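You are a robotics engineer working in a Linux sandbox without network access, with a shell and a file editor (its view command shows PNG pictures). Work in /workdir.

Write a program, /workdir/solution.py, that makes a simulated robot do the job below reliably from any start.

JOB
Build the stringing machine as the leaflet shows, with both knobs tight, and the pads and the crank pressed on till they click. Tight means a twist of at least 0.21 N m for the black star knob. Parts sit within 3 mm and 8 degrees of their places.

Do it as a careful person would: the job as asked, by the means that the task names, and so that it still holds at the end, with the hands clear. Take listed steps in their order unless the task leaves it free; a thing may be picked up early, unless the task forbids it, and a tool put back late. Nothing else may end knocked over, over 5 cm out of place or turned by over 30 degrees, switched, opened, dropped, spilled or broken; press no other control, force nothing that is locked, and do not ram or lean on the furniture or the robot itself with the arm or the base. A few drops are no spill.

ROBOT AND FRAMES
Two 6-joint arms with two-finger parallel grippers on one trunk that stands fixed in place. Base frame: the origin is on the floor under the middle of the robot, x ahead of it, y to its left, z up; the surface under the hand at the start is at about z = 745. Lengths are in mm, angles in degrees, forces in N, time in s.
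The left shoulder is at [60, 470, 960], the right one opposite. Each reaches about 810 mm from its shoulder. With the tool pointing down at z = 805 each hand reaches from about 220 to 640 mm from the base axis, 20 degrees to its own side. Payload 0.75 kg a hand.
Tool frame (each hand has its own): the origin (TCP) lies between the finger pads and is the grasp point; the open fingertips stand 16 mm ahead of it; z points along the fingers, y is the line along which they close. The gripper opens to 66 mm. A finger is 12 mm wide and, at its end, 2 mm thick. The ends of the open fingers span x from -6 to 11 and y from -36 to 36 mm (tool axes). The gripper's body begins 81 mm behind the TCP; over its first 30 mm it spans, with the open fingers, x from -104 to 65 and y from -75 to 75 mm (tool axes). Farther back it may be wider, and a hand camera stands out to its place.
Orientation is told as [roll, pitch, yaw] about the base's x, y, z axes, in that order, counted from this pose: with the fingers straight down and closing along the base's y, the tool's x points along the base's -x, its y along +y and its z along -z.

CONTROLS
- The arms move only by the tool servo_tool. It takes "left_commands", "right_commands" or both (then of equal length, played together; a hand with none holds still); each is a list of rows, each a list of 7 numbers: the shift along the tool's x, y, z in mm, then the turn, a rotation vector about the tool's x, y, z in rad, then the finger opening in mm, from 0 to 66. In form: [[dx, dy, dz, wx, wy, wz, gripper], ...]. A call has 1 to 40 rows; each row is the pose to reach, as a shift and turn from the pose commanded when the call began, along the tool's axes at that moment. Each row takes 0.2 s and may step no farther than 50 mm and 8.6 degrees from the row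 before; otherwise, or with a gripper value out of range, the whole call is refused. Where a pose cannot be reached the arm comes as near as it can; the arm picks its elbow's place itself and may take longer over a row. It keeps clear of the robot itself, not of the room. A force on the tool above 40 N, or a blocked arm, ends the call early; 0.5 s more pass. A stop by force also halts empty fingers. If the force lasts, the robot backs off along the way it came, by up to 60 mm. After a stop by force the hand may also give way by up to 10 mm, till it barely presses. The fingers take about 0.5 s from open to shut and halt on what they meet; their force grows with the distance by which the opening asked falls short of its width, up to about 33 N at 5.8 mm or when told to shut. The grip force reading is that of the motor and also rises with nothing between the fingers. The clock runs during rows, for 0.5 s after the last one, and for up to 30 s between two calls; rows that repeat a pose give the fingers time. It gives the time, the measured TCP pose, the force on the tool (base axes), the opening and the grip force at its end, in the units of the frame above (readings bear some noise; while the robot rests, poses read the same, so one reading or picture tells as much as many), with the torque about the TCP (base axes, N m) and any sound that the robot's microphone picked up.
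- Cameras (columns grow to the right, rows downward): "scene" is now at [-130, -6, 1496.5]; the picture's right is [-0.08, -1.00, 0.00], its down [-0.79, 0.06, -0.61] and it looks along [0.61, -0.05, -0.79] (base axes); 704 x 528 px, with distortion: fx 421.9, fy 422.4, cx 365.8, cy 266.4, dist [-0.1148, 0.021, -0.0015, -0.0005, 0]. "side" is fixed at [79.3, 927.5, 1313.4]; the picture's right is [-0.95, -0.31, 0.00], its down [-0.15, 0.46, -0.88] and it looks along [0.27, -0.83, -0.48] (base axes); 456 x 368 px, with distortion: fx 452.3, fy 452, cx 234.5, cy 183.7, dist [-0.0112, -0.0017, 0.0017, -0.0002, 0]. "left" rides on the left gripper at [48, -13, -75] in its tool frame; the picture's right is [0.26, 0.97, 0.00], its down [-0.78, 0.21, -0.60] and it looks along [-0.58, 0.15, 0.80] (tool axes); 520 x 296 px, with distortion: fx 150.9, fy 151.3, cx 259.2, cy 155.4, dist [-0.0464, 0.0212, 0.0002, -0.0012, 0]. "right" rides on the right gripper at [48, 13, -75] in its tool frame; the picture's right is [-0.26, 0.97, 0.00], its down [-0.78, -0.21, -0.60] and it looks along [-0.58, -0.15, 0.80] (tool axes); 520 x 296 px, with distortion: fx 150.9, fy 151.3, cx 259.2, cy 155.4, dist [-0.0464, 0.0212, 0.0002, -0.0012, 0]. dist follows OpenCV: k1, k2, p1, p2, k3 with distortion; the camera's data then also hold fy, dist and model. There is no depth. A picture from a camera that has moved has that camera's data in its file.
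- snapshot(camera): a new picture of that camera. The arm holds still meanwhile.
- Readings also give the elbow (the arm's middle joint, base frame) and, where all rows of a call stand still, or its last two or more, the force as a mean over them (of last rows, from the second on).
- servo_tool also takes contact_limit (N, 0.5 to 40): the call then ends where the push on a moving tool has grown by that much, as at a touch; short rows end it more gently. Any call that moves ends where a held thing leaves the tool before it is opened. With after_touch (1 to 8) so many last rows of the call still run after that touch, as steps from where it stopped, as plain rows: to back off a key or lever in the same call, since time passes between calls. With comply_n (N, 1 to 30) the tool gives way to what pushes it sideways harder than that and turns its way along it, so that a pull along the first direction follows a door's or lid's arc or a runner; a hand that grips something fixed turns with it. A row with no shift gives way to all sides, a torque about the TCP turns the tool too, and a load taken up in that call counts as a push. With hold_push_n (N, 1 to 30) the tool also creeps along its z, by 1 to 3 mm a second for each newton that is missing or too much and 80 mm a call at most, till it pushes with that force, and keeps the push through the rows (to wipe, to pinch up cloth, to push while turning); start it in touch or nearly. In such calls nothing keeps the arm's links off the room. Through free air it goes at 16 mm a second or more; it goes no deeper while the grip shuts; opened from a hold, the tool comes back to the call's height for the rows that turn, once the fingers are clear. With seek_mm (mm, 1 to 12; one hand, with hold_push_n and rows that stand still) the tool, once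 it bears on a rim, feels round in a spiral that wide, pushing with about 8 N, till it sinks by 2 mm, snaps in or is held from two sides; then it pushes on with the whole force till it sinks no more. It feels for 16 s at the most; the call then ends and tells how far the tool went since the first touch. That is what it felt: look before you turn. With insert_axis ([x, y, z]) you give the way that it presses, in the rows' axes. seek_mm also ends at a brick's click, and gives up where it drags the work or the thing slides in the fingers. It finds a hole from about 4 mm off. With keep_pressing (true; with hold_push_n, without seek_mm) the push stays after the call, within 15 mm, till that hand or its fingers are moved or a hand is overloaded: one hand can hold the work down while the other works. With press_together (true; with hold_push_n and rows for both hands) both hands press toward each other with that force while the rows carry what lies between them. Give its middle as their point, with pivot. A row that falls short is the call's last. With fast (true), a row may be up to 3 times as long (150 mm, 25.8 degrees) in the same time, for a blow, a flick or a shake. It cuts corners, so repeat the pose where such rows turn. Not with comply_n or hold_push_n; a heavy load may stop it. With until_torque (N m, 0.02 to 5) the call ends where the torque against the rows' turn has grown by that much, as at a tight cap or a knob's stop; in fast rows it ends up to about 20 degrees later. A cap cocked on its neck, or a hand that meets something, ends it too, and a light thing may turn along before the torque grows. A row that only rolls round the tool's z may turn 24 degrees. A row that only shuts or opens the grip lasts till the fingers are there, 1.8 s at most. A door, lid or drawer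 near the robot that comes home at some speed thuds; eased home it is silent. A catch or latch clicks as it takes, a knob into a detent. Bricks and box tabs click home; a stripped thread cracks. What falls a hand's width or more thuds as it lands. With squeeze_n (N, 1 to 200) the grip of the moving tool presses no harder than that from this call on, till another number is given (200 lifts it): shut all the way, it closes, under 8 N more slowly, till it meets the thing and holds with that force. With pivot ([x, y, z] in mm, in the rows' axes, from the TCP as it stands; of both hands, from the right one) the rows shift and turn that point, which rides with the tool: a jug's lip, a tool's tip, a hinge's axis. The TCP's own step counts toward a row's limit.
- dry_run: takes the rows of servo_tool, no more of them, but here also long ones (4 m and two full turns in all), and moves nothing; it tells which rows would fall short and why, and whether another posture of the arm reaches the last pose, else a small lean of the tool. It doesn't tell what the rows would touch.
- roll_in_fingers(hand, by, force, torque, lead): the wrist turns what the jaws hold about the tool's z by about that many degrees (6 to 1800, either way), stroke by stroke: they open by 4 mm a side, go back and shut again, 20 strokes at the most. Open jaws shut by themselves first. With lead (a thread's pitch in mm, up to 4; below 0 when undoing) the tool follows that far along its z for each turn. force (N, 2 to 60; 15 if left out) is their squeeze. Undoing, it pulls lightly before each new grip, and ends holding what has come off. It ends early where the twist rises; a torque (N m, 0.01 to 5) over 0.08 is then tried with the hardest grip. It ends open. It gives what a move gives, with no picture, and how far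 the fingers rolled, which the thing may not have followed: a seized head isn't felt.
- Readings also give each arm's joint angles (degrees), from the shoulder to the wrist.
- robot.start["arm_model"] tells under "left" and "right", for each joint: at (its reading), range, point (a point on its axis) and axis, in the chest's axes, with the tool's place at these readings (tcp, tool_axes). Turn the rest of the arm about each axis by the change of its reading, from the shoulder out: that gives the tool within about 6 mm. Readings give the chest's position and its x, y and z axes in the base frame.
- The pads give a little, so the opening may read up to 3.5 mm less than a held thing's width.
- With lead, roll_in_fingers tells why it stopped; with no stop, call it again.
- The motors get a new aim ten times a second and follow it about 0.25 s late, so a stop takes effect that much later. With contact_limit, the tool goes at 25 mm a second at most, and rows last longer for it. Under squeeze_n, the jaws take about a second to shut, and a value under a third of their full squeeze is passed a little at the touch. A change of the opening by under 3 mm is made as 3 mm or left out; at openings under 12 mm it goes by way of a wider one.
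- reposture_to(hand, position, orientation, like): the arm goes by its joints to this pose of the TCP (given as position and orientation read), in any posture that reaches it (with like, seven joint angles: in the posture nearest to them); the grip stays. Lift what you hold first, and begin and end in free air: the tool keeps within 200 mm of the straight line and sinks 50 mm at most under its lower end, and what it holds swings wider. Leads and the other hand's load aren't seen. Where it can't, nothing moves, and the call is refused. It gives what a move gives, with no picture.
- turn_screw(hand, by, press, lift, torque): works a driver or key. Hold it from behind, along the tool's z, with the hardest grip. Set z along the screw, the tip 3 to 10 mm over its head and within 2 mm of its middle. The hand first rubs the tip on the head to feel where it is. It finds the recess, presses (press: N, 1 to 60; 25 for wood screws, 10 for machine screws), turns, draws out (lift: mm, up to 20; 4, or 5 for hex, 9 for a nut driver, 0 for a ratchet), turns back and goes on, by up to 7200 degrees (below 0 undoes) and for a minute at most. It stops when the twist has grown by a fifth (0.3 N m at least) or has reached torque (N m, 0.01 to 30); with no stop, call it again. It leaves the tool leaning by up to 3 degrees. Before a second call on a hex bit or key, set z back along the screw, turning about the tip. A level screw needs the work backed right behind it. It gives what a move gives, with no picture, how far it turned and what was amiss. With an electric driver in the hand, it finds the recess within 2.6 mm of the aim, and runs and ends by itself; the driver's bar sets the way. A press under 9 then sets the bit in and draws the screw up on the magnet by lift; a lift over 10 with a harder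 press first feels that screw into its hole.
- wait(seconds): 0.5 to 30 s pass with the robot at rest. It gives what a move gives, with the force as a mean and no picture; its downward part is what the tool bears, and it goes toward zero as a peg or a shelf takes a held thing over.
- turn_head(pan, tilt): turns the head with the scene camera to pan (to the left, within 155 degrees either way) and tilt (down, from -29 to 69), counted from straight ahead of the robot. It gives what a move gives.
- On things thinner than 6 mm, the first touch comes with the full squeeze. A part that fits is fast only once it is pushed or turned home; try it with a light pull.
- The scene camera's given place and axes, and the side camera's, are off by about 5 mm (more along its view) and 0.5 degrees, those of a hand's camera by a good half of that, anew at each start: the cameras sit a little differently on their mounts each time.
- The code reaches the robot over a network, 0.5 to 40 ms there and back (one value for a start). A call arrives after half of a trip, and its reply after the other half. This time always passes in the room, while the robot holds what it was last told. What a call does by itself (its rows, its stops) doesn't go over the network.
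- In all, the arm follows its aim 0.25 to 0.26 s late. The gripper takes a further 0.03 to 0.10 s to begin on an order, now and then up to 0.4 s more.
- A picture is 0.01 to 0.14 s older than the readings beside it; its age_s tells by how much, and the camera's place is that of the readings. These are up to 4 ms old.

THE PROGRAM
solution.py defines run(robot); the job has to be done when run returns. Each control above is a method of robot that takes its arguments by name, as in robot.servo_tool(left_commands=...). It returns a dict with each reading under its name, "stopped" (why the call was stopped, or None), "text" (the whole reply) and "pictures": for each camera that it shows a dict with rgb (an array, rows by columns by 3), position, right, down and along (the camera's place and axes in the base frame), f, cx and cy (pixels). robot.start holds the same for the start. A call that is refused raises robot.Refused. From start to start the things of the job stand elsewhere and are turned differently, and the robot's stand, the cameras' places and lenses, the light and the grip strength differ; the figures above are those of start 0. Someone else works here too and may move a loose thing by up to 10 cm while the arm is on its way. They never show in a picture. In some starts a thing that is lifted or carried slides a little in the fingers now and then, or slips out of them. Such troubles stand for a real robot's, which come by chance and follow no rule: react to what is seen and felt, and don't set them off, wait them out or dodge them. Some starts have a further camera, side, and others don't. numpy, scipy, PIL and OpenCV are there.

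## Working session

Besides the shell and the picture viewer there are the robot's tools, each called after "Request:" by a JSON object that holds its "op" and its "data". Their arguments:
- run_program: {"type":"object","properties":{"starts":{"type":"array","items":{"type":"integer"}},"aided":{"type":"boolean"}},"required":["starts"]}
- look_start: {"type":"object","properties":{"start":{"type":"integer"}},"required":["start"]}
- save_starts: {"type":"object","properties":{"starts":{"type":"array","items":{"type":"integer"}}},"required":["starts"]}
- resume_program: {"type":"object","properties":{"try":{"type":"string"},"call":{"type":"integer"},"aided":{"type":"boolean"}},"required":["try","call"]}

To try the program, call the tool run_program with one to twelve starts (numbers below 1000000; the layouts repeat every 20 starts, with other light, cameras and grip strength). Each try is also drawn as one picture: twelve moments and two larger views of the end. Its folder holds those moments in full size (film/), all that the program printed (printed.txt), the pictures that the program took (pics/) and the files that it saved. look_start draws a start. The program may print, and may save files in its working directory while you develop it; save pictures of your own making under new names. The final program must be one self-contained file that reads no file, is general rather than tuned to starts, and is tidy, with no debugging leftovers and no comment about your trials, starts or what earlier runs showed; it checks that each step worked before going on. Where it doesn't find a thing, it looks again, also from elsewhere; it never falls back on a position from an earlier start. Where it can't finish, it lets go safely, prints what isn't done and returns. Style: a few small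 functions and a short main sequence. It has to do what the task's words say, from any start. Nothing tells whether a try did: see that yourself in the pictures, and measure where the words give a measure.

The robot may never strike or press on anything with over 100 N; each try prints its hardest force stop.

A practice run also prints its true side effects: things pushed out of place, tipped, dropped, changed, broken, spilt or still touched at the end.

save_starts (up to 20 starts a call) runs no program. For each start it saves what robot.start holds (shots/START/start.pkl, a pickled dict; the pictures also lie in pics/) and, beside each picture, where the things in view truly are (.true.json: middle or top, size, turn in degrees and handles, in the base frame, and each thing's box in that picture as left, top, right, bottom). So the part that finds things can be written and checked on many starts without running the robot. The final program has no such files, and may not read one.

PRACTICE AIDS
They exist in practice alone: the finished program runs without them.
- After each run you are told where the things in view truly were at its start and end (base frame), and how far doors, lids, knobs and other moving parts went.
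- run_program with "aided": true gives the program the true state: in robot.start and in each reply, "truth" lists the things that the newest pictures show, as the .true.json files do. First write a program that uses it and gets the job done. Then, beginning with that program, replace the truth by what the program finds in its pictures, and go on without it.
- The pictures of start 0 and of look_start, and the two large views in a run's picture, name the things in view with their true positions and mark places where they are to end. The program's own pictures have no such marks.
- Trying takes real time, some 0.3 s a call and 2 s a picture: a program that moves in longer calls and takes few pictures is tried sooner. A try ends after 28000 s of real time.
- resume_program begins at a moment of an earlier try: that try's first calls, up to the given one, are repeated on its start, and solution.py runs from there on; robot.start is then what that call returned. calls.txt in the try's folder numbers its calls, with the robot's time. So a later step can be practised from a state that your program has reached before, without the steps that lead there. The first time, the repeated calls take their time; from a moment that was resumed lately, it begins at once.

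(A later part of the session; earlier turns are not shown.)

```bash
cd /workdir && cat src/l_build.py
```

```text
# ---------------------------------------------------------------- building

DRIFT = -0.7 * Y  # how the left hand strays as it comes down and bears; the right one strays the other way
LOADED_DRIFT = 0.6 * X - 0.4 * Y  # how much more either hand strays with the bar in it
BY_THE_BEAM = Grips(BAR, grip_at((110, 0, 7), Y, 48, (4,), 0, BOTH))
BY_THE_TAIL = Grips(FORK, grip_at((-29, 0, 4.6), Y, 28, (4,)))
BY_A_PIN = Grips(FORK, (grip for x, y in FORK_PINS for grip in grip_at((x, y, 18), unit(Y * x - X * y), 7.4, (4,), 0, BOTH)))


def helping(world, step):
    """The arm that holds the bar down during a step, its pose for that if it has one, and its hand there."""
    side = step.side(world)
    arm = world.arms[int(side > 0)]
    tool = holding_pose(world, arm, step.seat(world)[:3, 3]) if side else None
    return arm, tool, [] if tool is None else hand_at(tool, 0)


def peck(arm, tool, above, level, firmly):
    """From a height above the tool pose, lowers the held part onto or past a level. Gives the height reached, or None."""
    if not arm.settle(shifted(tool, Z * above), 0.7 if firmly else 1.5):
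        return None
    arm.slide_to(shifted(tool, Z * (level - 7)), 0.15)
    if firmly and level - 3.5 <= arm.above(tool) < level + 0.5:
        arm.slide_to(shifted(tool, Z * (level - 11)), 0.15)
    return arm.above(tool)


def enter(world, arm, step, place):
    """Lowers the held part at its measured place, and then at spots round that, till it sinks past the first entry.

    A part that sinks but a little is first set down well aside, to feel the height of the tip. One that is held
    at a slant is hard to see in the fingers, so it has few tries. Gives the tool pose that has the part in its place.
    """
    top, touches, drift = step.entries[0], [], DRIFT * arm.side + LOADED_DRIFT * (arm.load > 0)
    rings = 1 if abs(arm.in_hand[2, 2]) < 0.8 and not arm.load else 4
    offsets = [spin(Z * (ring * 60 + turn) * arm.side * DEG) @ X * (1.3 + 0.4 * ring) * (turn > 0) - drift
               for ring in range(rings) for turn in (0, 120, 240, 360)]
    for offset in [None] * (top < 15) + offsets:
        tool = hover(world, arm, place, top + 12)
        level = max(touches) - tool[2, 3] if touches else top - max((tool @ (arm.as_taken - arm.in_hand))[2, 3], 0)
        aim = shifted(tool, world.base.pose[:3, 0] * 6.5 if offset is None else offset)
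        height = peck(arm, aim, max(level, top) + 8, level, offset is not None)
        if height is not None:
            if offset is not None and height < level - 3.5:
                return shifted(aim, Z * (level - top) * bool(touches))
            touches.append(arm.tool()[2, 3])
            if arm.overtaxed(arm.tool()):
                arm.draw_in()
            else:
                arm.slide_to(shifted(arm.tool(), Z * (top + 22 - height)), 0.25)
    raise Setback(f"the {step.kind.name} doesn't go on")


def lower(arm, tool, step):
    """Lowers the held part past the step's further entries, feeling for the way where it catches.

    Tells if it may be let go; a heavy part slides down the rest of the way by itself.
    """
    for entry in step.entries[1:]:
        if arm.above(tool) > entry - 3:
            arm.slide_to(shifted(tool, Z * (entry - 7)), 0.15)
        if arm.above(tool) > entry - 3:
            arm.seek(6)
            if arm.above(tool) > entry - 3:
                return False
            tool = pose(np.r_[arm.tool()[:2, 3], tool[2, 3]], tool[:3, :3])
    if not step.screws and arm.above(tool) > 2:
        arm.slide_to(shifted(tool, -Z), 0.18)
    return step.screws or arm.above(tool) < (step.entries[0] - 5 if arm.load else 8)


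def press(arm, limit):
    """Pushes down harder and harder till something clicks, and takes the push off again."""
    start = arm.aim
    while not arm.clicked and arm.reading("contact_force")[2] < limit and abs(arm.aim - start).max() < 8 * DEG:
        if not arm.bear_down(3):
            break
    arm.follow([arm.joints], 0.2)


def set_on(world, arm, step, like):
    """Brings the held part down on its place as far as it goes; like is its pose there.

    A disc that catches swings round in the fingers, so it has one try for each grip.
    """
    for _ in range(1 if step.kind.disc else 3):
        tool = enter(world, arm, step, lambda: step.mouth(world) @ like)
        aside = (step.seat(world) - step.mouth(world))[:3, 3] * (1 - Z)
        if np.linalg.norm(aside) > 0.5:
            arm.slide_to(shifted(arm.tool(), aside), 0.15)
        if lower(arm, shifted(tool, aside), step) or not draw_out(arm, step.entries[0] + 22 - arm.above(tool)):
            if step.clicks:
                press(arm, 30)
            return
    raise Setback(f"the {step.kind.name} doesn't go down")


def mount(world, step):
    """Fetches a part and sets it in the step's place. One that slips out right over it is looked for there."""
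    helper, holding, beside = helping(world, step)
    side, seat, rise = step.side(world), step.seat(world), step.entries[0] + 22
    swings = range(-30, 31, 10) if step.kind.name == "bar" else (0,)
    arm, at = fetch(world, step.kind, side, lambda part: Station(world, part, seat, rise, False, side, beside, swings=swings),
                    lambda: hold_down(world, helper, holding))
    part, like, arm.clicked = arm.held, inverse(seat) @ at, False
    try:
        set_on(world, arm, step, like)
    except Setback:
        if arm.held or np.linalg.norm((arm.tool() @ arm.in_hand - seat)[:2, 3]) > 15:
            raise
    let_go(world, arm, rise)
    step.hold(world, part, flat(0, 0, 0, wrapped(yaw_of(like), 2 * np.pi / step.kind.turns)))
    step.fast = arm.clicked if step.clicks else not step.screws
    let_up(world)


def look_beside(world, step, views):
    """Counts a pad as a loose one again if the views show it on its fork beside the pin."""
    starts = [step.parent(world).pose @ flat(*step.at[:3, 3] * [share, share, 1]) for share in (0.82, 0.7, 0.58)]
    part = max((refit(world, Part(step.kind, start), views) for start in starts), key=lambda part: part.merit)
    if part.merit > 0.42 and has_room(world, part):
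        world.loose.append(part)


def gauge(world, step):
    """Looks at the step's place and gives the part's height over its seat; raises Setback if it isn't there."""
    part = step.part
    views = world.look_round(part)
    world.measure(views, [part])
    world.built.remove(part)
    tries, turns = [], {"knob": (0, 20, 40), "bar": range(-36, 37, 3), "fork": range(-6, 7, 3)}.get(step.kind.name, (0,))
    for height, turn in itertools.product((0, 3.5, 7.5, *step.entries), turns):
        trial = Part(step.kind, step.seat(world) @ flat(0, 0, height, turn * DEG))
        trial.sure = sureness([0.7, 0.7, 3], [1, 1, max(step.play, 2)])
        fit(views, [trial], world.things(), (3, 2, 1.5), still=True)
        tries.append((merit(world, trial, views) - height / 400, trial.pose))
    share, seen = max(tries, key=lambda t: t[0])
    world.last_seen, found = part.middle(), inverse(step.seat(world)) @ seen
    if share < 0.25:
        if step.done:
            world.built.append(part)
        else:
            step.part = None
            if step.kind.name == "pad":
                look_beside(world, step, views)
        raise Setback(f"the {step.kind.name} isn't seen in its place")
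    step.hold(world, part, flat(0, 0, found[2, 3] * (found[2, 3] > step.low), yaw_of(found)))
    world.measure(views)
    return found[2, 3]


def push_home(world, step):
    """Presses the part down with the shut fingertips."""
    part, side = step.part, step.side(world)
    helper, holding, beside = helping(world, step)
    spot = carry(part.pose, [8 * (step.kind.name == "crank"), 0, part.shape.hulls[0][:, 2].max()])
    arm = helper.other if side else world.nearer_arm(spot)
    tool = poke_at(world, arm, spot, beside)[1]
    if tool is None:
        raise Setback(f"no hand can press the {step.kind.name}")
    hold_down(world, helper, holding)
    world.tried.append(tool)
    arm.clicked = False
    touch(world, arm, tool, exactly=True)
    press(arm, 33 if step.clicks else 16)
    arm.slide_to(drawn_back(arm.tool(), 35))
    step.fast |= arm.clicked
    let_up(world)


def tighten(arm, strokes, height):
    """Turns on in small steps from where the knob began to resist. Tells if the twist rose enough."""
    start, gap = strokes.angle(arm.tool()), arm.gap
    for angle in np.arange(start, start + strokes.SPARE, 1.5):
        step = arm.joints_to(strokes.tool(angle + 1.5, height)) - arm.joints_to(strokes.tool(angle, height))
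        arm.send([arm.aim + step] * 2)
        twist = arm.reading("ft_torque")[2]
        if (twist > TIGHT and angle > start + 4) or (twist > 0.45 and arm.gap > gap + 1.2):
            return True
    return False


def screw_down(world, step, height):
    """Turns the knob down stroke by stroke till it is tight."""
    helper, holding, beside = helping(world, step)
    arm, knob = helper.other, step.part
    strokes = plan_strokes(world, arm, knob, step.seat(world), beside)
    hold_down(world, helper, holding)
    arm.opening = strokes.OPENING
    world.travel(arm, arm.joints_to(strokes.tool(0, 45)))
    strokes.seat = shifted(strokes.seat, (world.correction(arm) @ step.seat(world) - strokes.seat)[:3, 3])
    arm.slide_to(strokes.tool(0, height))
    for _ in range(int((height / PITCH + 2) * 360 / strokes.span)):
        arm.settle(strokes.tool(0, height), 1.5)
        arm.fingers_to(0)
        if not 22 < arm.gap < 35:
            raise Setback("the fingers missed the knob")
        turned = arm.send(arm.aims_for(arm.joints_to(strokes.arc(0, strokes.span, height - 1.5)[1:])), until_torque=0.25)
        step.fast = not turned and tighten(arm, strokes, height)
        angle = strokes.angle(arm.tool())
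        height = max(height - PITCH * angle / 360, 0)
        arm.fingers_to(strokes.OPENING)
        if step.fast:
            break
        if arm.adrift:
            arm.jump_to(arm.joints)
        arm.follow(arm.joints_to(strokes.arc(angle, 0, height + 1)), 1.3)
    arm.slide_to(shifted(arm.tool(), Z * 35))
    let_up(world)


def free_hands(world):
    for arm in world.arms:
        if arm.held and world.room(world.moving_with(arm, arm.tool()), (), 4) < 4 and not draw_out(arm, 50):
            leave(world, arm, arm.tool() @ arm.in_hand)
        if not (arm.held or arm.pressing) and world.room(hand_at(arm.tool(), arm.gap), world.boards, 15) < 15 or arm.tool()[2, 3] < 810:
            arm.fingers_to(arm.opening if arm.held else min(max(arm.opening, arm.gap + 9), OPEN))
            arm.slide_to(backed_off(arm.tool(), 45))
    let_up(world)
    for arm in world.arms:
        if arm.held:
            put_aside(world, arm)


def withdraw(world):
    if world.furniture:
        free_hands(world)
    for arm in world.arms:
        world.park(arm)
    return True


def persist(world, action, *arguments, tries=14):
    """Repeats an action, recovering from each setback, till it tells that it has worked."""
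    troubled = False
    for _ in range(tries):
        try:
            if troubled and world.furniture:
                free_hands(world)
                world.check_base()
                search_for_missing(world)
            troubled = False
            if action(world, *arguments):
                return True
        except (Setback, world.robot.Refused) as trouble:
            print(f"trying again: {trouble}")
            troubled = True
    return False


def prepare(world, step):
    """Straightens the part that the step will lock, or looks where the clamped fork has its pins."""
    if step.kind.name == "pin":
        persist(world, straighten, step.locks, 0.5, [step.locks], BY_THE_BEAM, tries=4)
    elif step.kind.name == "knob":
        persist(world, straighten, step.locks, 1.3, [step.locks], BY_A_PIN, tries=3)
    elif step.kind.name == "pad":
        step.on.play = 0.7
        gauge(world, step.on)


def advance(world, step):
    """Does what a step still needs. True once the part is seen in its place and is fast."""
    if step.part is None:
        prepare(world, step)
        mount(world, step)
    height = gauge(world, step)
    if step.fast and height < step.low:
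        return True
    if step.screws and height < 11:
        screw_down(world, step, height)
    elif step.kind.name in ("pin", "pad", "crank") and height < step.entries[0] - 3:
        push_home(world, step)
    else:
        step.take_back(world)
    return False


def straighten(world, step, within, handles, grips):
    """Takes the play out of a part's heading by closing the fingers round one of the handles, which turn with it."""
    gauge(world, step)
    askew = yaw_of(inverse(step.seat(world)) @ step.part.pose)
    if abs(askew) < within * DEG:
        return True
    turns = [step.part.pose @ flat(0, 0, 0, -askew * share) @ inverse(step.part.pose) for share in (0, 0.5, 1)]
    ways = [[Station(world, handle.part, turn @ handle.part.pose, 40, True, grips=grips) for turn in turns] for handle in handles]
    first, middle, last = min(ways, key=lambda stations: stations[0].costs.min())
    index, width = first.best(middle, last), grips.widths[0]
    arm, tool, straight = world.arms[index[0]], first.tools[index[1:]], last.tools[index[1:]]
    arm.opening = width + 18
    world.travel(arm, arm.joints_to(shifted(tool, Z * 40)))
    as_read = world.correction(arm)
    arm.slide_to(as_read @ tool, 0.25)
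    arm.slide_to(as_read @ straight, 0.1)
    arm.settle(as_read @ straight, 0.7)
    for opening in (width + 8, width + 4, width, width + 18):
        arm.fingers_to(opening)
    arm.slide_to(shifted(arm.tool(), Z * 40))
    return False


def survey(world):
    views = world.get_bearings()
    world.last_seen = world.base.pose[:3, 3]
    search(world, table_spots(world), views, FLOORS[:2])
    search_for_missing(world)


def build(world, steps):
    for step in steps:
        world.tried = []
        step.done = persist(world, advance, step)
        if not (step.done or step.clicks and step.part):
            return
    bar, pin, forks = steps[1], steps[2], [step for step in steps if step.kind.name == "fork"]
    if not persist(world, straighten, bar, 0.5, forks, BY_THE_TAIL, tries=6):
        bar.done = persist(world, straighten, bar, 0.9, forks, BY_THE_TAIL, tries=3)
    pin.done = False
    pin.done = persist(world, advance, pin)


def run(robot):
    world, steps = World(robot), leaflet()
    try:
        survey(world)
        build(world, steps)
    except (Setback, robot.Refused) as trouble:
        print(f"giving up: {trouble}")
    persist(world, withdraw, tries=3)
    undone = [step.kind.name for step in steps if not step.done]
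    print(f"not done: {', '.join(undone)}" if undone else "the stringing machine is built")
```

```bash
cd /workdir && cat src/h_kinds.py src/h_search.py src/i_plan.py
```

```text
# ---------------------------------------------------------------- kinds of parts and where to take them

PAD_MIDDLE = 2.0
FINGER_TIP = 16.0


def grip_at(spot, across, width, depths, cost=0.0, flips=(1,), middle=PAD_MIDDLE):
    """Grips (tool pose in the part's frame, width, cost) that close across a spot, coming from all sides."""
    across = np.array(across, float)
    for flip, angle, (rank, depth) in itertools.product(flips, range(0, 360, 10), enumerate(depths)):
        along = spin(across * angle * DEG) @ (X if across[2] else -Z)
        axes = np.array([np.cross(across * flip, along), across * flip, along]).T
        yield pose(spot - axes @ [middle, 0, FINGER_TIP - depth], axes), width, cost + 0.7 * rank


class Grips:
    """Those of the grips that leave the hand clear of the shape; load is the weight in N that they bear."""

    def __init__(self, shape, grips, load=0.0, room=1.5):
        own, self.load = [Body(shape, np.eye(4))], load
        grips = [grip for grip in grips if clearance(hand_at(grip[0], grip[1] + 9), own, 3) > room]
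        self.poses, self.widths, self.costs = (np.array([grip[k] for grip in grips]) for k in range(3))


class Kind:
    """turns is how many times the part looks the same in a full turn; rests are the other ways that it can lie.

    paint gives its colour and the number of the solid that has it.
    """

    def __init__(self, name, shape, count, paint, turns, grips, rests=()):
        self.name, self.shape, self.count, self.turns, self.rests = name, shape, count, turns, [np.eye(3), *rests]
        self.grips = Grips(shape, itertools.chain(*grips), 7.0 * (shape is BAR))
        self.reversible, self.disc = name in ("ring", "tower", "wheel", "drum"), name in ("ring", "wheel")
        self.steady_rests = self.rests[:1] if self.disc else self.rests[name == "pin":]
        self.likes = np.array([flat(0, 0, 0, 2 * np.pi * k / turns) for k in range(turns)])
        self.colour, (planes, middle, radius) = paint[0], shape.solids[paint[1]]
        points = middle + np.random.default_rng(0).uniform(-radius - 8, radius + 8, (40000, 3))
        depth = (points @ planes[:, :3].T + planes[:, 3]).max(1)
        self.core, self.halo = points[depth < -2][:30], points[(depth > 5) & (depth < 8)][:50]


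ROUND, BOTH = 24, (1, -1)
RED, YELLOW, GREEN, BLACK, PALE, BROWN = range(6)
ON_SIDE, ON_HEAD = spin(Y * 90 * DEG), spin(Y * 180 * DEG)
KINDS = {kind.name: kind for kind in (
    Kind("bar", BAR, 1, (PALE, 0), 2, [grip_at((0, 0, 7), Y, 48, (5, 3.5, 2))]),
    Kind("fork", FORK, 2, (PALE, 0), 1, [grip_at((-8, 0, 4.6), X, 56, (3, 1.5), 0, BOTH),
                                         grip_at((-29, 0, 4.6), Y, 28, (3, 1.5), 12, BOTH),
                                         *(grip_at((18, 38 * k, 4.6), (0.8, -0.6 * k, 0), 21.5, (3,), 40, BOTH) for k in BOTH)]),
    Kind("wheel", WHEEL, 1, (YELLOW, 0), ROUND, [grip_at((0, 0, 5), Y, 55, (3.5, 2, 0.5))], [ON_SIDE]),
    Kind("ring", RING, 1, (PALE, 0), ROUND, [grip_at((0, 0, 6), Y, 54, (4, 2.5, 1))], [ON_SIDE]),
    Kind("tower", TOWER, 2, (BLACK, 0), 4, [grip_at((0, 0, 27), Y, 40, (12, 8))], [ON_SIDE]),
    Kind("drum", DRUM, 1, (GREEN, 1), ROUND, [grip_at((0, 0, 17), Y, 44, (15, 12))], [ON_SIDE]),
    Kind("crank", CRANK, 1, (BLACK, 2), 1,
         [grip_at((0, 0, 6), Y, 22, (4, 2.5), 0, BOTH), grip_at((50, 0, 26), X, 16, (7, 5, 3), 30, BOTH),
          grip_at((50, 0, 26), Y, 16, (7,), 30, BOTH)], [spin(X * 90 * DEG), spin(X * -90 * DEG)]),
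    Kind("knob", KNOB, 2, (BLACK, 0), 6, [grip_at((0, 0, 15), Y, 28, (9, 6)), grip_at((0, 0, 15), X, 32, (9, 6), 6)],
         [ON_SIDE @ spin(Z * 90 * DEG), ON_HEAD]),
    Kind("pin", PIN, 1, (YELLOW, 0), ROUND, [grip_at((0, 0, 32), Y, 20, (9, 7, 4))], [ON_SIDE, ON_HEAD]),
    Kind("pad", PAD, 4, (RED, 0), ROUND, [grip_at((0, 0, 11), Y, 18, (7, 5, 3)), grip_at((0, 0, 10), Z, 20, (6,), 30)],
         [ON_SIDE, ON_HEAD]),
    Kind("holder", HOLDER, 1, (BROWN, 0), ROUND, []))}


class Part(Body):
    def __init__(self, kind, at):
        super().__init__(kind.shape, at)
        self.kind, self.merit, self.even, self.inspected = kind, 0.0, True, False

    def plain(self):
        """Whether it was clearly seen to stand upright."""
        return self.merit > 0.55 and self.even and self.pose[2, 2] > 0.99

    def middle(self):
        return carry(self.pose, self.shape.middle)


# ---------------------------------------------------------------- finding loose parts

CELL, BINS = 3.0, 8
FLOORS = (TABLE, TABLE + BOARD, TABLE + DECK, TABLE + DECK + 26)


def paints(view, base):
    """For each pixel, how much it looks like each of the parts' colours."""
    if view.paints is not None:
        return view.paints
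    red, green, blue = np.moveaxis((view.smooth + 3) / (table_grey(view, base) + 3), 2, 0)
    light = (red + green + blue) / 3

    def over(value, limit, spread):
        return np.clip((value - limit) / spread + 0.5, 0, 1)

    plain = over(blue / red, 0.68, 0.2) * over(red / blue, 0.75, 0.2) * over(red / green, 0.8, 0.1)
    view.paints = np.dstack([over(red / green, 1.8, 0.4), over(green / blue, 2.15, 0.5) * over(green / red, 0.62, 0.1),
                             over(green / red, 1.25, 0.2) * over(green / blue, 1.2, 0.2), plain * over(-light, -0.55, 0.15),
                             plain * over(light, 0.55, 0.15), over(red / blue, 1.5, 0.3) * over(green / red, 0.6, 0.1)]).astype(np.float16)
    return view.paints


class Evidence:
    """Colours and level edges in a grid of cells over the table, as a mean over several pictures."""

    def __init__(self, world, views, spots, height):
        self.corner = np.r_[spots[:, :2].min(0) - 60, TABLE]
        xs, ys = (np.arange(self.corner[k], spots[:, k].max() + 60, CELL) for k in (0, 1))
        self.grid = np.stack(np.meshgrid(xs, ys, indexing="ij"), -1)
        self.wanted = cKDTree(spots[:, :2]).query(self.grid)[0] < 50
        sums = np.zeros((int(height / CELL) + 1, len(xs), len(ys), 9), np.float32)
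        covers = world.furniture[:1] + [part for part in world.built if part.shape is not BAR]
        for view in views:
            layers = np.dstack([paints(view, world.base), view.free_of(covers)]).astype(np.float32)
            for k, total in enumerate(sums):
                points = level(self.grid[::4, ::4].reshape(-1, 2) + 1.5 * CELL, TABLE + k * CELL)
                rays = points - view.pose[:3, 3]
                span = np.linalg.norm(rays, axis=1)
                worth = np.minimum(view.focal[0] / span, 0.7) ** 2 * np.clip(-rays[:, 2] / span * 2 - 0.9, 0, 1)
                coarse = np.c_[view.pixels(points), worth].reshape(*self.grid[::4, ::4].shape[:2], 3).astype(np.float32)
                fine = cv2.resize(coarse, None, fx=4, fy=4)[:len(xs), :len(ys)]
                where = np.ascontiguousarray(fine[..., :2])
                colours = cv2.remap(view.smooth, where, None, cv2.INTER_LINEAR, borderMode=cv2.BORDER_REPLICATE)
                shares = np.dstack([cv2.remap(part, where, None, cv2.INTER_LINEAR) for part in (layers[..., :4], layers[..., 4:])])
                total += np.dstack([shares[..., :6], *self.steps(colours), 1 + 0 * fine[..., 2]]) * (shares[..., 6:] * fine[..., 2:])
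        means = np.moveaxis(sums[..., :8] / (sums[..., 8:] + 0.08), -1, 0)
        turns = np.arange(BINS, dtype=np.float32) * 2 * np.pi / BINS
        self.maps = np.array([*means[:6], *(means[6] * np.cos(t) + means[7] * np.sin(t) for t in turns)], np.float32)

    @staticmethod
    def steps(colours):
        """The strength of the edges times the cosine and the sine of twice their heading."""
        dx, dy = (cv2.Sobel(np.sqrt(colours), cv2.CV_32F, *order) for order in ((0, 1), (1, 0)))
        xx, yy, xy = (cv2.transform(a * b, np.ones((1, 3))) for a, b in ((dx, dx), (dy, dy), (dx, dy)))
        return (yy - xx) / (xx + yy + 12), -2 * xy / (xx + yy + 12)

    def score(self, kind, at):
        """How well the part fits at each cell, set at the given pose from there."""
        shape, turn = kind.shape, at[:3, :3]
        tangents = shape.tangents @ turn.T
        rows = np.flatnonzero(shape.sharp & (abs(tangents[:, 2]) < 0.3) & (np.maximum(shape.n0 @ turn[2], shape.n1 @ turn[2]) > 0.7))
        rows = rows[shape.hides(turn[2] * 1e3, shape.points[rows]) == 0]
        rows = rows[::len(rows) // 70 + 1]
        headings = np.round(np.arctan2(tangents[rows, 1], tangents[rows, 0]) / np.pi * BINS).astype(int) % BINS
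        halo = carry(at, kind.halo)
        worth = 0.4 if kind.colour in (PALE, BROWN) else 1.0
        total = np.zeros(self.grid.shape[:2], np.float32)
        for points, channels, weight in ((carry(at, shape.points[rows]), 6 + headings, len(rows) / (len(rows) + 20)),
                                         (carry(at, kind.core), [kind.colour] * 99, worth),
                                         (halo[halo[:, 2] > 0], [kind.colour] * 99, -worth * (worth == 1))):
            for (i, j, k), channel in zip(np.round(points / CELL).astype(int), channels):
                cut = self.maps[channel, min(k, self.maps.shape[1] - 1), max(i, 0):, max(j, 0):]
                part = total[max(-i, 0):, max(-j, 0):][:len(cut), :cut.shape[1]]
                part += cut[:len(part), :part.shape[1]] * np.float32(weight / len(points))
        return total

    def likely(self, kind, floors, count):
        """For the best few places, the best pose in each way of lying."""
        tries = []
        for rest in kind.rests:
            period = 360 / kind.turns if abs(rest[2, 2]) > 0.9 else 360
            yaws = np.arange(0, period, min(20, 330 / kind.shape.radius) if period > 15 else period)
            poses = [laid(kind.shape, spin(Z * yaw * DEG) @ rest, floor - TABLE) for yaw in yaws for floor in floors]
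            scores = np.array([self.score(kind, at) for at in poses])
            tries.append((scores.max(0), scores.argmax(0), poses))
        best, places = np.where(self.wanted, np.max([t[0] for t in tries], 0), -9), []
        for _ in range(count):
            apart = np.linalg.norm(self.grid - self.grid[np.unravel_index(best.argmax(), best.shape)], axis=2)
            cells = [np.unravel_index(np.where(apart < 12, scores, -9).argmax(), apart.shape) for scores, _, _ in tries]
            places += [shifted(poses[which[cell]], np.r_[self.grid[cell], TABLE])
                       for cell, (scores, which, poses) in zip(cells, tries) if scores[cell] > max(0.75 * best.max(), 0.4)]
            best[apart < max(16, 0.5 * kind.shape.radius)] = -9
        return places

    def rule_out(self, part):
        """Nothing else lies where this part does."""
        points = carry(part.pose, part.shape.points)[:, :2]
        self.wanted &= cKDTree(points).query(self.grid, distance_upper_bound=9)[0] > 8


def laid(shape, axes, floor):
    """The pose with these axes that has the shape's middle over the origin and its lowest point on the floor."""
    return pose(np.r_[-(axes @ shape.middle)[:2], floor - (shape.corners @ axes[2]).min()], axes)


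def leanings(world, shape, at):
    """The pose set down on what is under it: as it is and, across an edge, also tipped toward the lower side."""
    middle, ways = carry(at, shape.middle), level(circle(1), 0)
    heights = world.ground(middle + ways * min(shape.radius, 50))
    downhill = unit((heights.mean() - heights) @ ways)
    poses = []
    for tilt in (0, 8, 18, 30)[:1 + 2 * (np.ptp(heights) > 0) + (np.ptp(heights) > 20)]:
        turned = pose(middle) @ pose(axes=spin(np.cross(Z, downhill) * tilt * DEG)) @ pose(-middle) @ at
        points = carry(turned, shape.points)
        poses.append(shifted(turned, Z * (world.ground(points) - points[:, 2]).max()))
    return poses + [at] if abs(poses[0][2, 3] - at[2, 3]) > 3 else poses


def bore_on_top(pad, views, blockers):
    """Above zero if the pictures show the dark bore in the pad's top end rather than in its foot."""
    votes = 0.0
    for view, (height, sign) in itertools.product(views, ((0, -1), (20, 1))):
        points = carry(pad.pose, level(np.r_[circle(1.5, sides=8), circle(6.2, sides=8)], height))
        sight, pixels = view.pose[:3, 3] - points[0], view.pixels(points)
        if view.inside(pixels).all() and view.unhidden(points, blockers + view.blockers).all():
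            middle, rim = np.median(view.colours(pixels)[:, 0].reshape(2, 8), axis=1)
            votes += sign * (0.78 - middle / (rim + 1)) * max(sign * pad.pose[:3, 2] @ unit(sight) - 0.3, 0) / (sight @ sight)
    return votes


def refit(world, part, views):
    """Fits a loose part to several pictures, lays it exactly level if it nearly is, and notes its merit."""
    kind, blockers = part.kind, world.things([part]) + world.furniture[:1]
    part.guess, part.sure = part.pose, sureness([6, 6, 4], [10, 10, 15])
    fit(views, [part], blockers, (5, 3, 2, 1.5), still=True)
    if (kind.reversible and part.pose[2, 2] < 0) or (kind.name == "pad" and bore_on_top(part, views, blockers) > 0):
        part.pose = part.pose @ pose(2 * part.shape.middle, ON_HEAD)
    axes = part.pose[:3, :3]
    up = max((like[:3, :3] @ rest[2] for rest in kind.rests for like in kind.likes), key=lambda up: up @ axes[2])
    floor = min(FLOORS, key=lambda z: abs(z - carry(part.pose, part.shape.corners)[:, 2].min()))
    even = shifted(laid(part.shape, spin(np.cross(axes @ up, Z)) @ axes, floor), part.middle() * [1, 1, 0])
    part.even = abs(carry(even - part.pose, part.shape.corners)[:, 2]).max() < 2.6 + part.shape.radius / 80
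    if part.even:
        part.pose = part.guess = even
        part.sure = sureness([4, 4, 0.05], [0.05, 0.05, 10])
        fit(views, [part], blockers, (2, 1.5), still=True)
    part.sure, part.merit = None, merit(world, part, views)
    part.pose = shifted(part.pose, Z * max(0, TABLE - carry(part.pose, part.shape.corners)[:, 2].min()))
    return part


def merit(world, part, views):
    """How well the pictures bear the part out, in its edges and its colour; 0 to 1."""
    blockers = world.things([part, *world.boards]) + world.furniture[:1]
    borne, shown = agreement(views, [part], blockers)
    core, shares = carry(part.pose, part.kind.core), [0.5]
    for view in views:
        pixels = view.pixels(core)
        column, row = pixels[view.inside(pixels) & view.unhidden(core, blockers + view.blockers)].round().astype(int).T
        shares += list(paints(view, world.base)[row, column, part.kind.colour].astype(float))
    return borne / (shown + 3) * min(1, 0.4 + np.mean(shares))


def improved(world, part, views):
    """The part refitted, also turned by quarters about its thickest piece or slid along its length if that fits better."""
    best, centre = refit(world, Part(part.kind, part.pose), views), pose(part.kind.core.mean(0))
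    changes = [centre @ pose(axes=spin(turn * 90 * DEG)) @ inverse(centre) for turn in (X, -X, Y, -Y, 2 * X, 2 * Y, Z / 3)
               if len(part.kind.rests) > 1] + [pose(X * by) for by in (-30, -20, -10, 10, 20, 30) if part.shape is BAR]
    for _ in range(2):
        start = best
        for change in changes:
            best = max(best, refit(world, Part(part.kind, start.pose @ change), views), key=lambda p: p.merit)
        if best.merit < start.merit + 0.03:
            break
    return best


def best_views(views, spot, count=6):
    views = [view for view in views if view.inside(view.pixels(spot[None]), 8)[0] and view.unhidden(spot[None], view.blockers)[0]]
    return sorted(views, key=lambda view: np.sum((view.pose[:3, 3] - spot) ** 2) ** 1.5
                  / view.focal[0] ** 2 / max(view.pose[2, 3] - spot[2], 1))[:count]


def has_room(world, part):
    core = carry(part.pose, part.kind.core)
    return all(other.shape.distance(carry(inverse(other.pose), core), 0) > -1.5 for other in world.things())


def find_parts(world, views, spots, floors=FLOORS[:2]):
    """Adds to the loose parts those that are missing and that the views show near the spots."""
    evidence = Evidence(world, views, spots, max(floors) - TABLE + 48)
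    for part in world.loose:
        evidence.rule_out(part)
    for kind in filter(world.lacking, KINDS.values()):
        found = []
        for at in evidence.likely(kind, floors, world.lacking(kind) + 2):
            seen = best_views(views, carry(at, kind.shape.middle))
            found += [refit(world, Part(kind, start), seen) for start in leanings(world, kind.shape, at) if seen]
        for part in sorted(found, key=lambda p: -p.merit):
            if world.lacking(kind) and part.merit > 0.3 and has_room(world, part):
                part = part if part.plain() else improved(world, part, best_views(views, part.middle()))
                if part.merit > 0.42 and has_room(world, part):
                    world.loose.append(part)
                    evidence.rule_out(part)


# ---------------------------------------------------------------- choosing grips

HAND_CORNERS = np.vstack([carry(body.pose, body.shape.corners) for body in hand_at(np.eye(4), 50)])
HAND_CORNERS = HAND_CORNERS[ConvexHull(HAND_CORNERS).vertices]


def backed_off(tool, by):
    """The tool raised within the plane of its fingers."""
    return shifted(tool, by * unit(Z - tool[2, 1] * tool[:3, 1]))


def lifting(tool, by):
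    """The hand at the tool pose and raised from there."""
    return hand_at(tool, 50) + hand_at(backed_off(tool, by), 50)


def strain(joints, load=0.0):
    """A cost for postures near the joints' ends or with the arm stretched, the more so under a load."""
    spare, bend = leeway(joints), joints[..., 2] / DEG
    cost = np.maximum(0, 1 - spare / 20) ** 2 * 8 + abs(joints[..., 5]) / 3
    return np.where(spare > 0, cost + np.maximum(0, 55 - bend) / 8 + load * np.maximum(0, 78 - bend) / 20, np.inf)


def crowding(hand, other_hand):
    apart = clearance(hand, other_hand, 55)
    return (55 - apart) ** 2 / 200 if apart > 18 else np.inf


class Station:
    """A place for a part in its equally good poses, and the cost of each arm's each grip there.

    The costs first count the arm's posture only; check adds what the things nearby take of the room.
    beside holds the other hand, if that will be near; swings are headings in degrees that will do as well.
    """

    def __init__(self, world, part, at, rise, taking, side=0, beside=(), grips=None, swings=(0,)):
        self.world, self.part, self.taking, self.beside = world, part, taking, beside
        self.grips = grips or part.kind.grips
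        self.poses = np.concatenate([at @ flat(0, 0, 0, swing * DEG) @ part.kind.likes for swing in swings])
        self.tools = self.poses[:, None] @ self.grips.poses
        lean = np.degrees(np.arccos(np.clip(-self.tools[..., 2, 2], -1, 1)))
        lowest = (self.tools[..., 2, :3] @ HAND_CORNERS.T).min(-1) + self.tools[..., 2, 3]
        fair = (lean < 72) & (lowest > TABLE + 0.8) & (abs(self.tools[..., 2, 1]) < 0.6)
        self.costs, self.openings = np.full((2, *lean.shape), np.inf), {}
        for costs, arm in zip(self.costs, world.arms):
            if arm.side * side >= 0:
                low, high = (arm.joints_to(self.tools[fair] + pose(Z * up) - np.eye(4)) for up in (0, rise))
                costs[fair] = np.maximum(strain(low, self.grips.load), strain(high, self.grips.load)) + (lean[fair] / 22) ** 2
                costs += self.grips.load * max(0, (arm.reach(at) - 560) / 4 if taking else (arm.reach(at) - 600) / 20)
        self.costs += np.repeat(np.sqrt(np.abs(swings)) * 0.7, part.kind.turns)[:, None]

    def check(self, index):
        """Finds the best opening for one arm, pose and grip, and charges for a lack of room."""
        world, tool, best = self.world, self.tools[index[1:]], (np.inf, None)
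        own, others = [Body(self.part.shape, self.poses[index[1]])], [b for b in world.loose if b is not self.part]
        for extra, charge in ((18, 0), (12, 1), (7, 4)) if self.taking else ((9, 0),):
            opening = min(self.grips.widths[index[2]] + extra, OPEN)
            housing, *fingers = hand_at(tool, opening)
            wide = world.room([housing], [self.part], 16)
            flanks = [finger for up in (3, 12, 24) for finger in hand_at(backed_off(tool, up), opening)[1:]]
            beside = world.room(flanks, [self.part], 3.8) if wide > 4 else 0
            if beside > 1.5 and world.room(fingers, [self.part], 1) > 0.6 and clearance(flanks, own, 2) > 1:
                around = clearance(fingers, others, 8)
                best = min(best, (charge + (16 - wide) ** 2 / 20 + (3.8 - beside) * 3 + (8 - around) ** 2 / 8, opening))
            if wide <= 4 or best[0] <= charge + 1:
                break
        barred = best[1] is not None and not self.open_above(world.arms[index[0]], tool, best[1])
        self.costs[index] += best[0] + crowding(lifting(tool, 50), self.beside) + 60 * barred + world.staleness(tool)
        self.openings[index] = best[1]

    def open_above(self, arm, tool, opening):
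        """Whether the hand can come down to the tool pose and rise from it."""
        way = [body for up in (24, 36, 48, 60) for body in hand_at(backed_off(tool, up), opening)]
        if self.taking and self.world.room(way, [self.part], 4) <= 3:
            return False
        return all(arm.may_go(backed_off(tool, up)) for up in (0, 60))

    def choice(self, arm, grip):
        return arm, int(self.costs[arm, :, grip].argmin()), grip

    def best(self, *others):
        """The cheapest arm, pose and grip, counting their costs at the other stations too."""
        while True:
            costs = self.costs + sum(other.costs for other in others)
            index = tuple(map(int, np.unravel_index(costs.argmin(), costs.shape)))
            if np.isinf(costs[index]):
                raise Setback(f"no hand can get at the {self.part.kind.name}")
            unchecked = [station for station in (self, *others) if index not in station.openings]
            if not unchecked:
                return index
            unchecked[0].check(index)


def free_spots(world, part, near):
    """Level places with room round them: the nearest to the given spot and a few more, spread out."""
    spots = table_spots(world, spacing=25)
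    local = carry(inverse(world.base.pose), spots)
    spots = spots[(abs(local[:, :2] - [60, -35]) < [460, 165]).all(1) & (spots[:, 0] > 250)]
    rim = level(circle(min(part.shape.radius, 90) + 12, sides=12), 0)
    spots = np.array([np.r_[spot[:2], world.ground(spot + rim)[0]] for spot in spots if not np.ptp(world.ground(spot + rim))])
    things = np.vstack([carry(b.pose, b.shape.points) for b in world.things([part, *world.boards]) + world.furniture])
    gaps = cKDTree(things[:, :2]).query(spots[:, :2])[0] - part.shape.radius
    chosen = []
    for k in np.argsort(np.linalg.norm(spots - near, axis=1) / 8 - np.minimum(gaps, 70)):
        if gaps[k] > 12 and len(chosen) < 7 and all(np.linalg.norm(spots[k] - other) > 70 + 15 * len(chosen) for other in chosen):
            chosen.append(spots[k])
    return chosen


def stops_for(world, part, near, **options):
    """Stations where the part can be set down and taken anew."""
    kind, stops = part.kind, []
    for spot, rest in itertools.product(free_spots(world, part, near), kind.steady_rests):
        period = 360 // kind.turns if abs(rest[2, 2]) > 0.9 else 360
        for yaw in range(0, period, 30):
            at = shifted(laid(kind.shape, spin(Z * yaw * DEG) @ rest, 0), spot)
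            if kind.shape.radius < 90 or world.room([Body(kind.shape, shifted(at, Z * 12))], [part], 10) > 9:
                stops.append(Station(world, part, at, 55, True, **options))
    return stops


def best_chain(source, goal, stops):
    """The cost and the cheapest legs (from, to, arm, grip) that take a part to its goal, set down at stops on the way."""
    costs = source.grips.costs
    least = {station: station.costs.min(1) for station in (source, goal, *stops)}
    while True:
        ahead = [(least[goal] + costs, None)]
        table = np.array([least[stop] for stop in stops])
        for _ in range(2 if stops else 0):
            onward = table + (table + ahead[-1][0]).min((1, 2), keepdims=True) + 8
            ahead.append((onward.min(0) + costs / 4, onward.argmin(0)))
        totals = [(least[source] + cost).min() for cost, _ in ahead]
        if np.isinf(min(totals)):
            return np.inf, []
        legs, here = [], source
        for cost, via in ahead[int(np.argmin(totals))::-1]:
            arm, grip = np.unravel_index((least[here] + cost).argmin(), cost.shape)
            legs.append((here, goal if via is None else stops[via[arm, grip]], int(arm), int(grip)))
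            here = legs[-1][1]
        unchecked = [(station, station.choice(*leg[2:])) for leg in legs for station in leg[:2]
                     if station.choice(*leg[2:]) not in station.openings]
        if not unchecked:
            return min(totals), legs
        station, index = unchecked[0]
        station.check(index)
        least[station] = station.costs.min(1)


def next_leg(world, part, goal):
    """The first leg of the part's way to its goal, and the cost of the whole way."""
    source = Station(world, part, part.pose, 60, True)
    cost, legs = best_chain(source, goal, [])
    if cost > 18:
        cost, legs = best_chain(source, goal, stops_for(world, part, part.middle()))
    return cost, legs


def drawn_back(tool, by):
    """The tool raised and drawn back along its fingers."""
    return shifted(tool, by * unit(Z - tool[:3, 2]))


def poke_at(world, arm, spot, keep_off=(), without=()):
    """The cost and the tool pose that set the shut fingertips on the spot, well away from the bodies in keep_off."""
    choices, best = [], (np.inf, None)
    for out, aside, roll in itertools.product(range(-6, 67, 6), range(-40, 41, 10), range(-165, 166, 30)):
        axes = hand_axes(arm, spot, out, aside, roll)
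        tips = np.array([[x, y, FINGER_TIP] for x in (1, 10.5) for y in (2, -2)]) @ axes.T
        tool = pose(spot - tips[tips[:, 2] < tips[:, 2].min() + 1].mean(0), axes)
        cost = strain(arm.joints_to(np.array([tool, drawn_back(tool, 40)]))).max()
        choices.append((cost + (np.arccos(-axes[2, 2]) / (25 * DEG)) ** 2 + world.staleness(tool), tool))
    for cost, tool in sorted(choices, key=lambda choice: choice[0]):
        if cost >= best[0]:
            break
        housing, *fingers = hand_at(shifted(tool, Z * 5), 0)
        wide = world.room([housing], without, 25)
        if wide > 10 and world.room(fingers, without, 5) > 3.5:
            cost += (25 - wide) ** 2 / 40 + (40 - clearance([housing, *fingers], keep_off, 40)) ** 2 / 200
            best = min(best, (cost, tool), key=lambda choice: choice[0])
    return best


def holding_pose(world, arm, work):
    """Where the arm can hold the bar down so that it doesn't tip while the other hand presses at work, or None."""
    beyond_pin = carry(inverse(world.base.pose), work)[0] > 0
    spots = [(-22, 0, DECK + 26)] if beyond_pin else [(28, 0, DECK + 26), (*BUSH, DECK + 45.7)]
    for spot in carry(world.base.pose, spots):
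        tool = poke_at(world, arm, spot, [Body(WORK_ROOM, pose(work))])[1]
        if tool is not None:
            return tool
    return None


class Strokes:
    """A way for a hand to turn a knob clockwise round its stud, through span degrees at a time."""

    STEP, SPARE, OPENING = 6.0, 18.0, 48.0

    def __init__(self, seat, lean, span):
        axes = spin(Y * lean * DEG) @ POINTING_DOWN
        self.seat, self.span = seat, span
        self.grip = pose(-axes @ [PAD_MIDDLE, 0, FINGER_TIP - 9], axes)
        self.grip[2, 3] = 9.5 - (FINGER @ axes[2]).min()

    def tool(self, angle, height):
        return self.seat @ flat(0, 0, height, -angle * DEG) @ self.grip

    def arc(self, start, end, height):
        count = int(np.ceil(abs(end - start) / self.STEP))
        return np.array([self.tool(angle, height) for angle in np.linspace(start, end, count + 1)])

    def angle(self, tool):
        turn = -yaw_of(inverse(self.seat) @ tool @ inverse(self.grip)) / DEG
        return self.span / 2 + wrapped(turn - self.span / 2, 360)

    def swept(self):
        tools = (*self.arc(0, self.span + self.SPARE, 0)[::3], self.tool(0, 45))
        return [body for tool in tools for body in hand_at(tool, self.OPENING)]


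def plan_strokes(world, arm, knob, seat, beside):
    """The best strokes for a knob at its seat that keep clear of the other hand beside it."""
    choices = []
    for span, lean, start in itertools.product((180, 120, 60), range(-48, 49, 8), range(0, 360, 10)):
        strokes = Strokes(seat @ flat(0, 0, 0, start * DEG), lean, span)
        joints = arm.joints_to(np.array([strokes.tool(0, 45), *strokes.arc(0, span + strokes.SPARE, 8)]))
        haste = abs(np.diff(joints[1:], axis=0)).max() / DEG
        if haste < 20:
            choices.append((strain(joints).max() + (lean / 14) ** 2 + 600 / span + 3 * max(haste - 14, 0), strokes))
    best = (np.inf, None)
    for cost, strokes in sorted(choices, key=lambda choice: choice[0]):
        if cost + 1 >= best[0]:
            break
        if world.room(strokes.swept(), [knob], 3) > 2:
            best = min(best, (cost + crowding(strokes.swept(), beside), strokes), key=lambda choice: choice[0])
    if best[1] is None:
        raise Setback("no way to turn the knob was found")
    return best[1]
```

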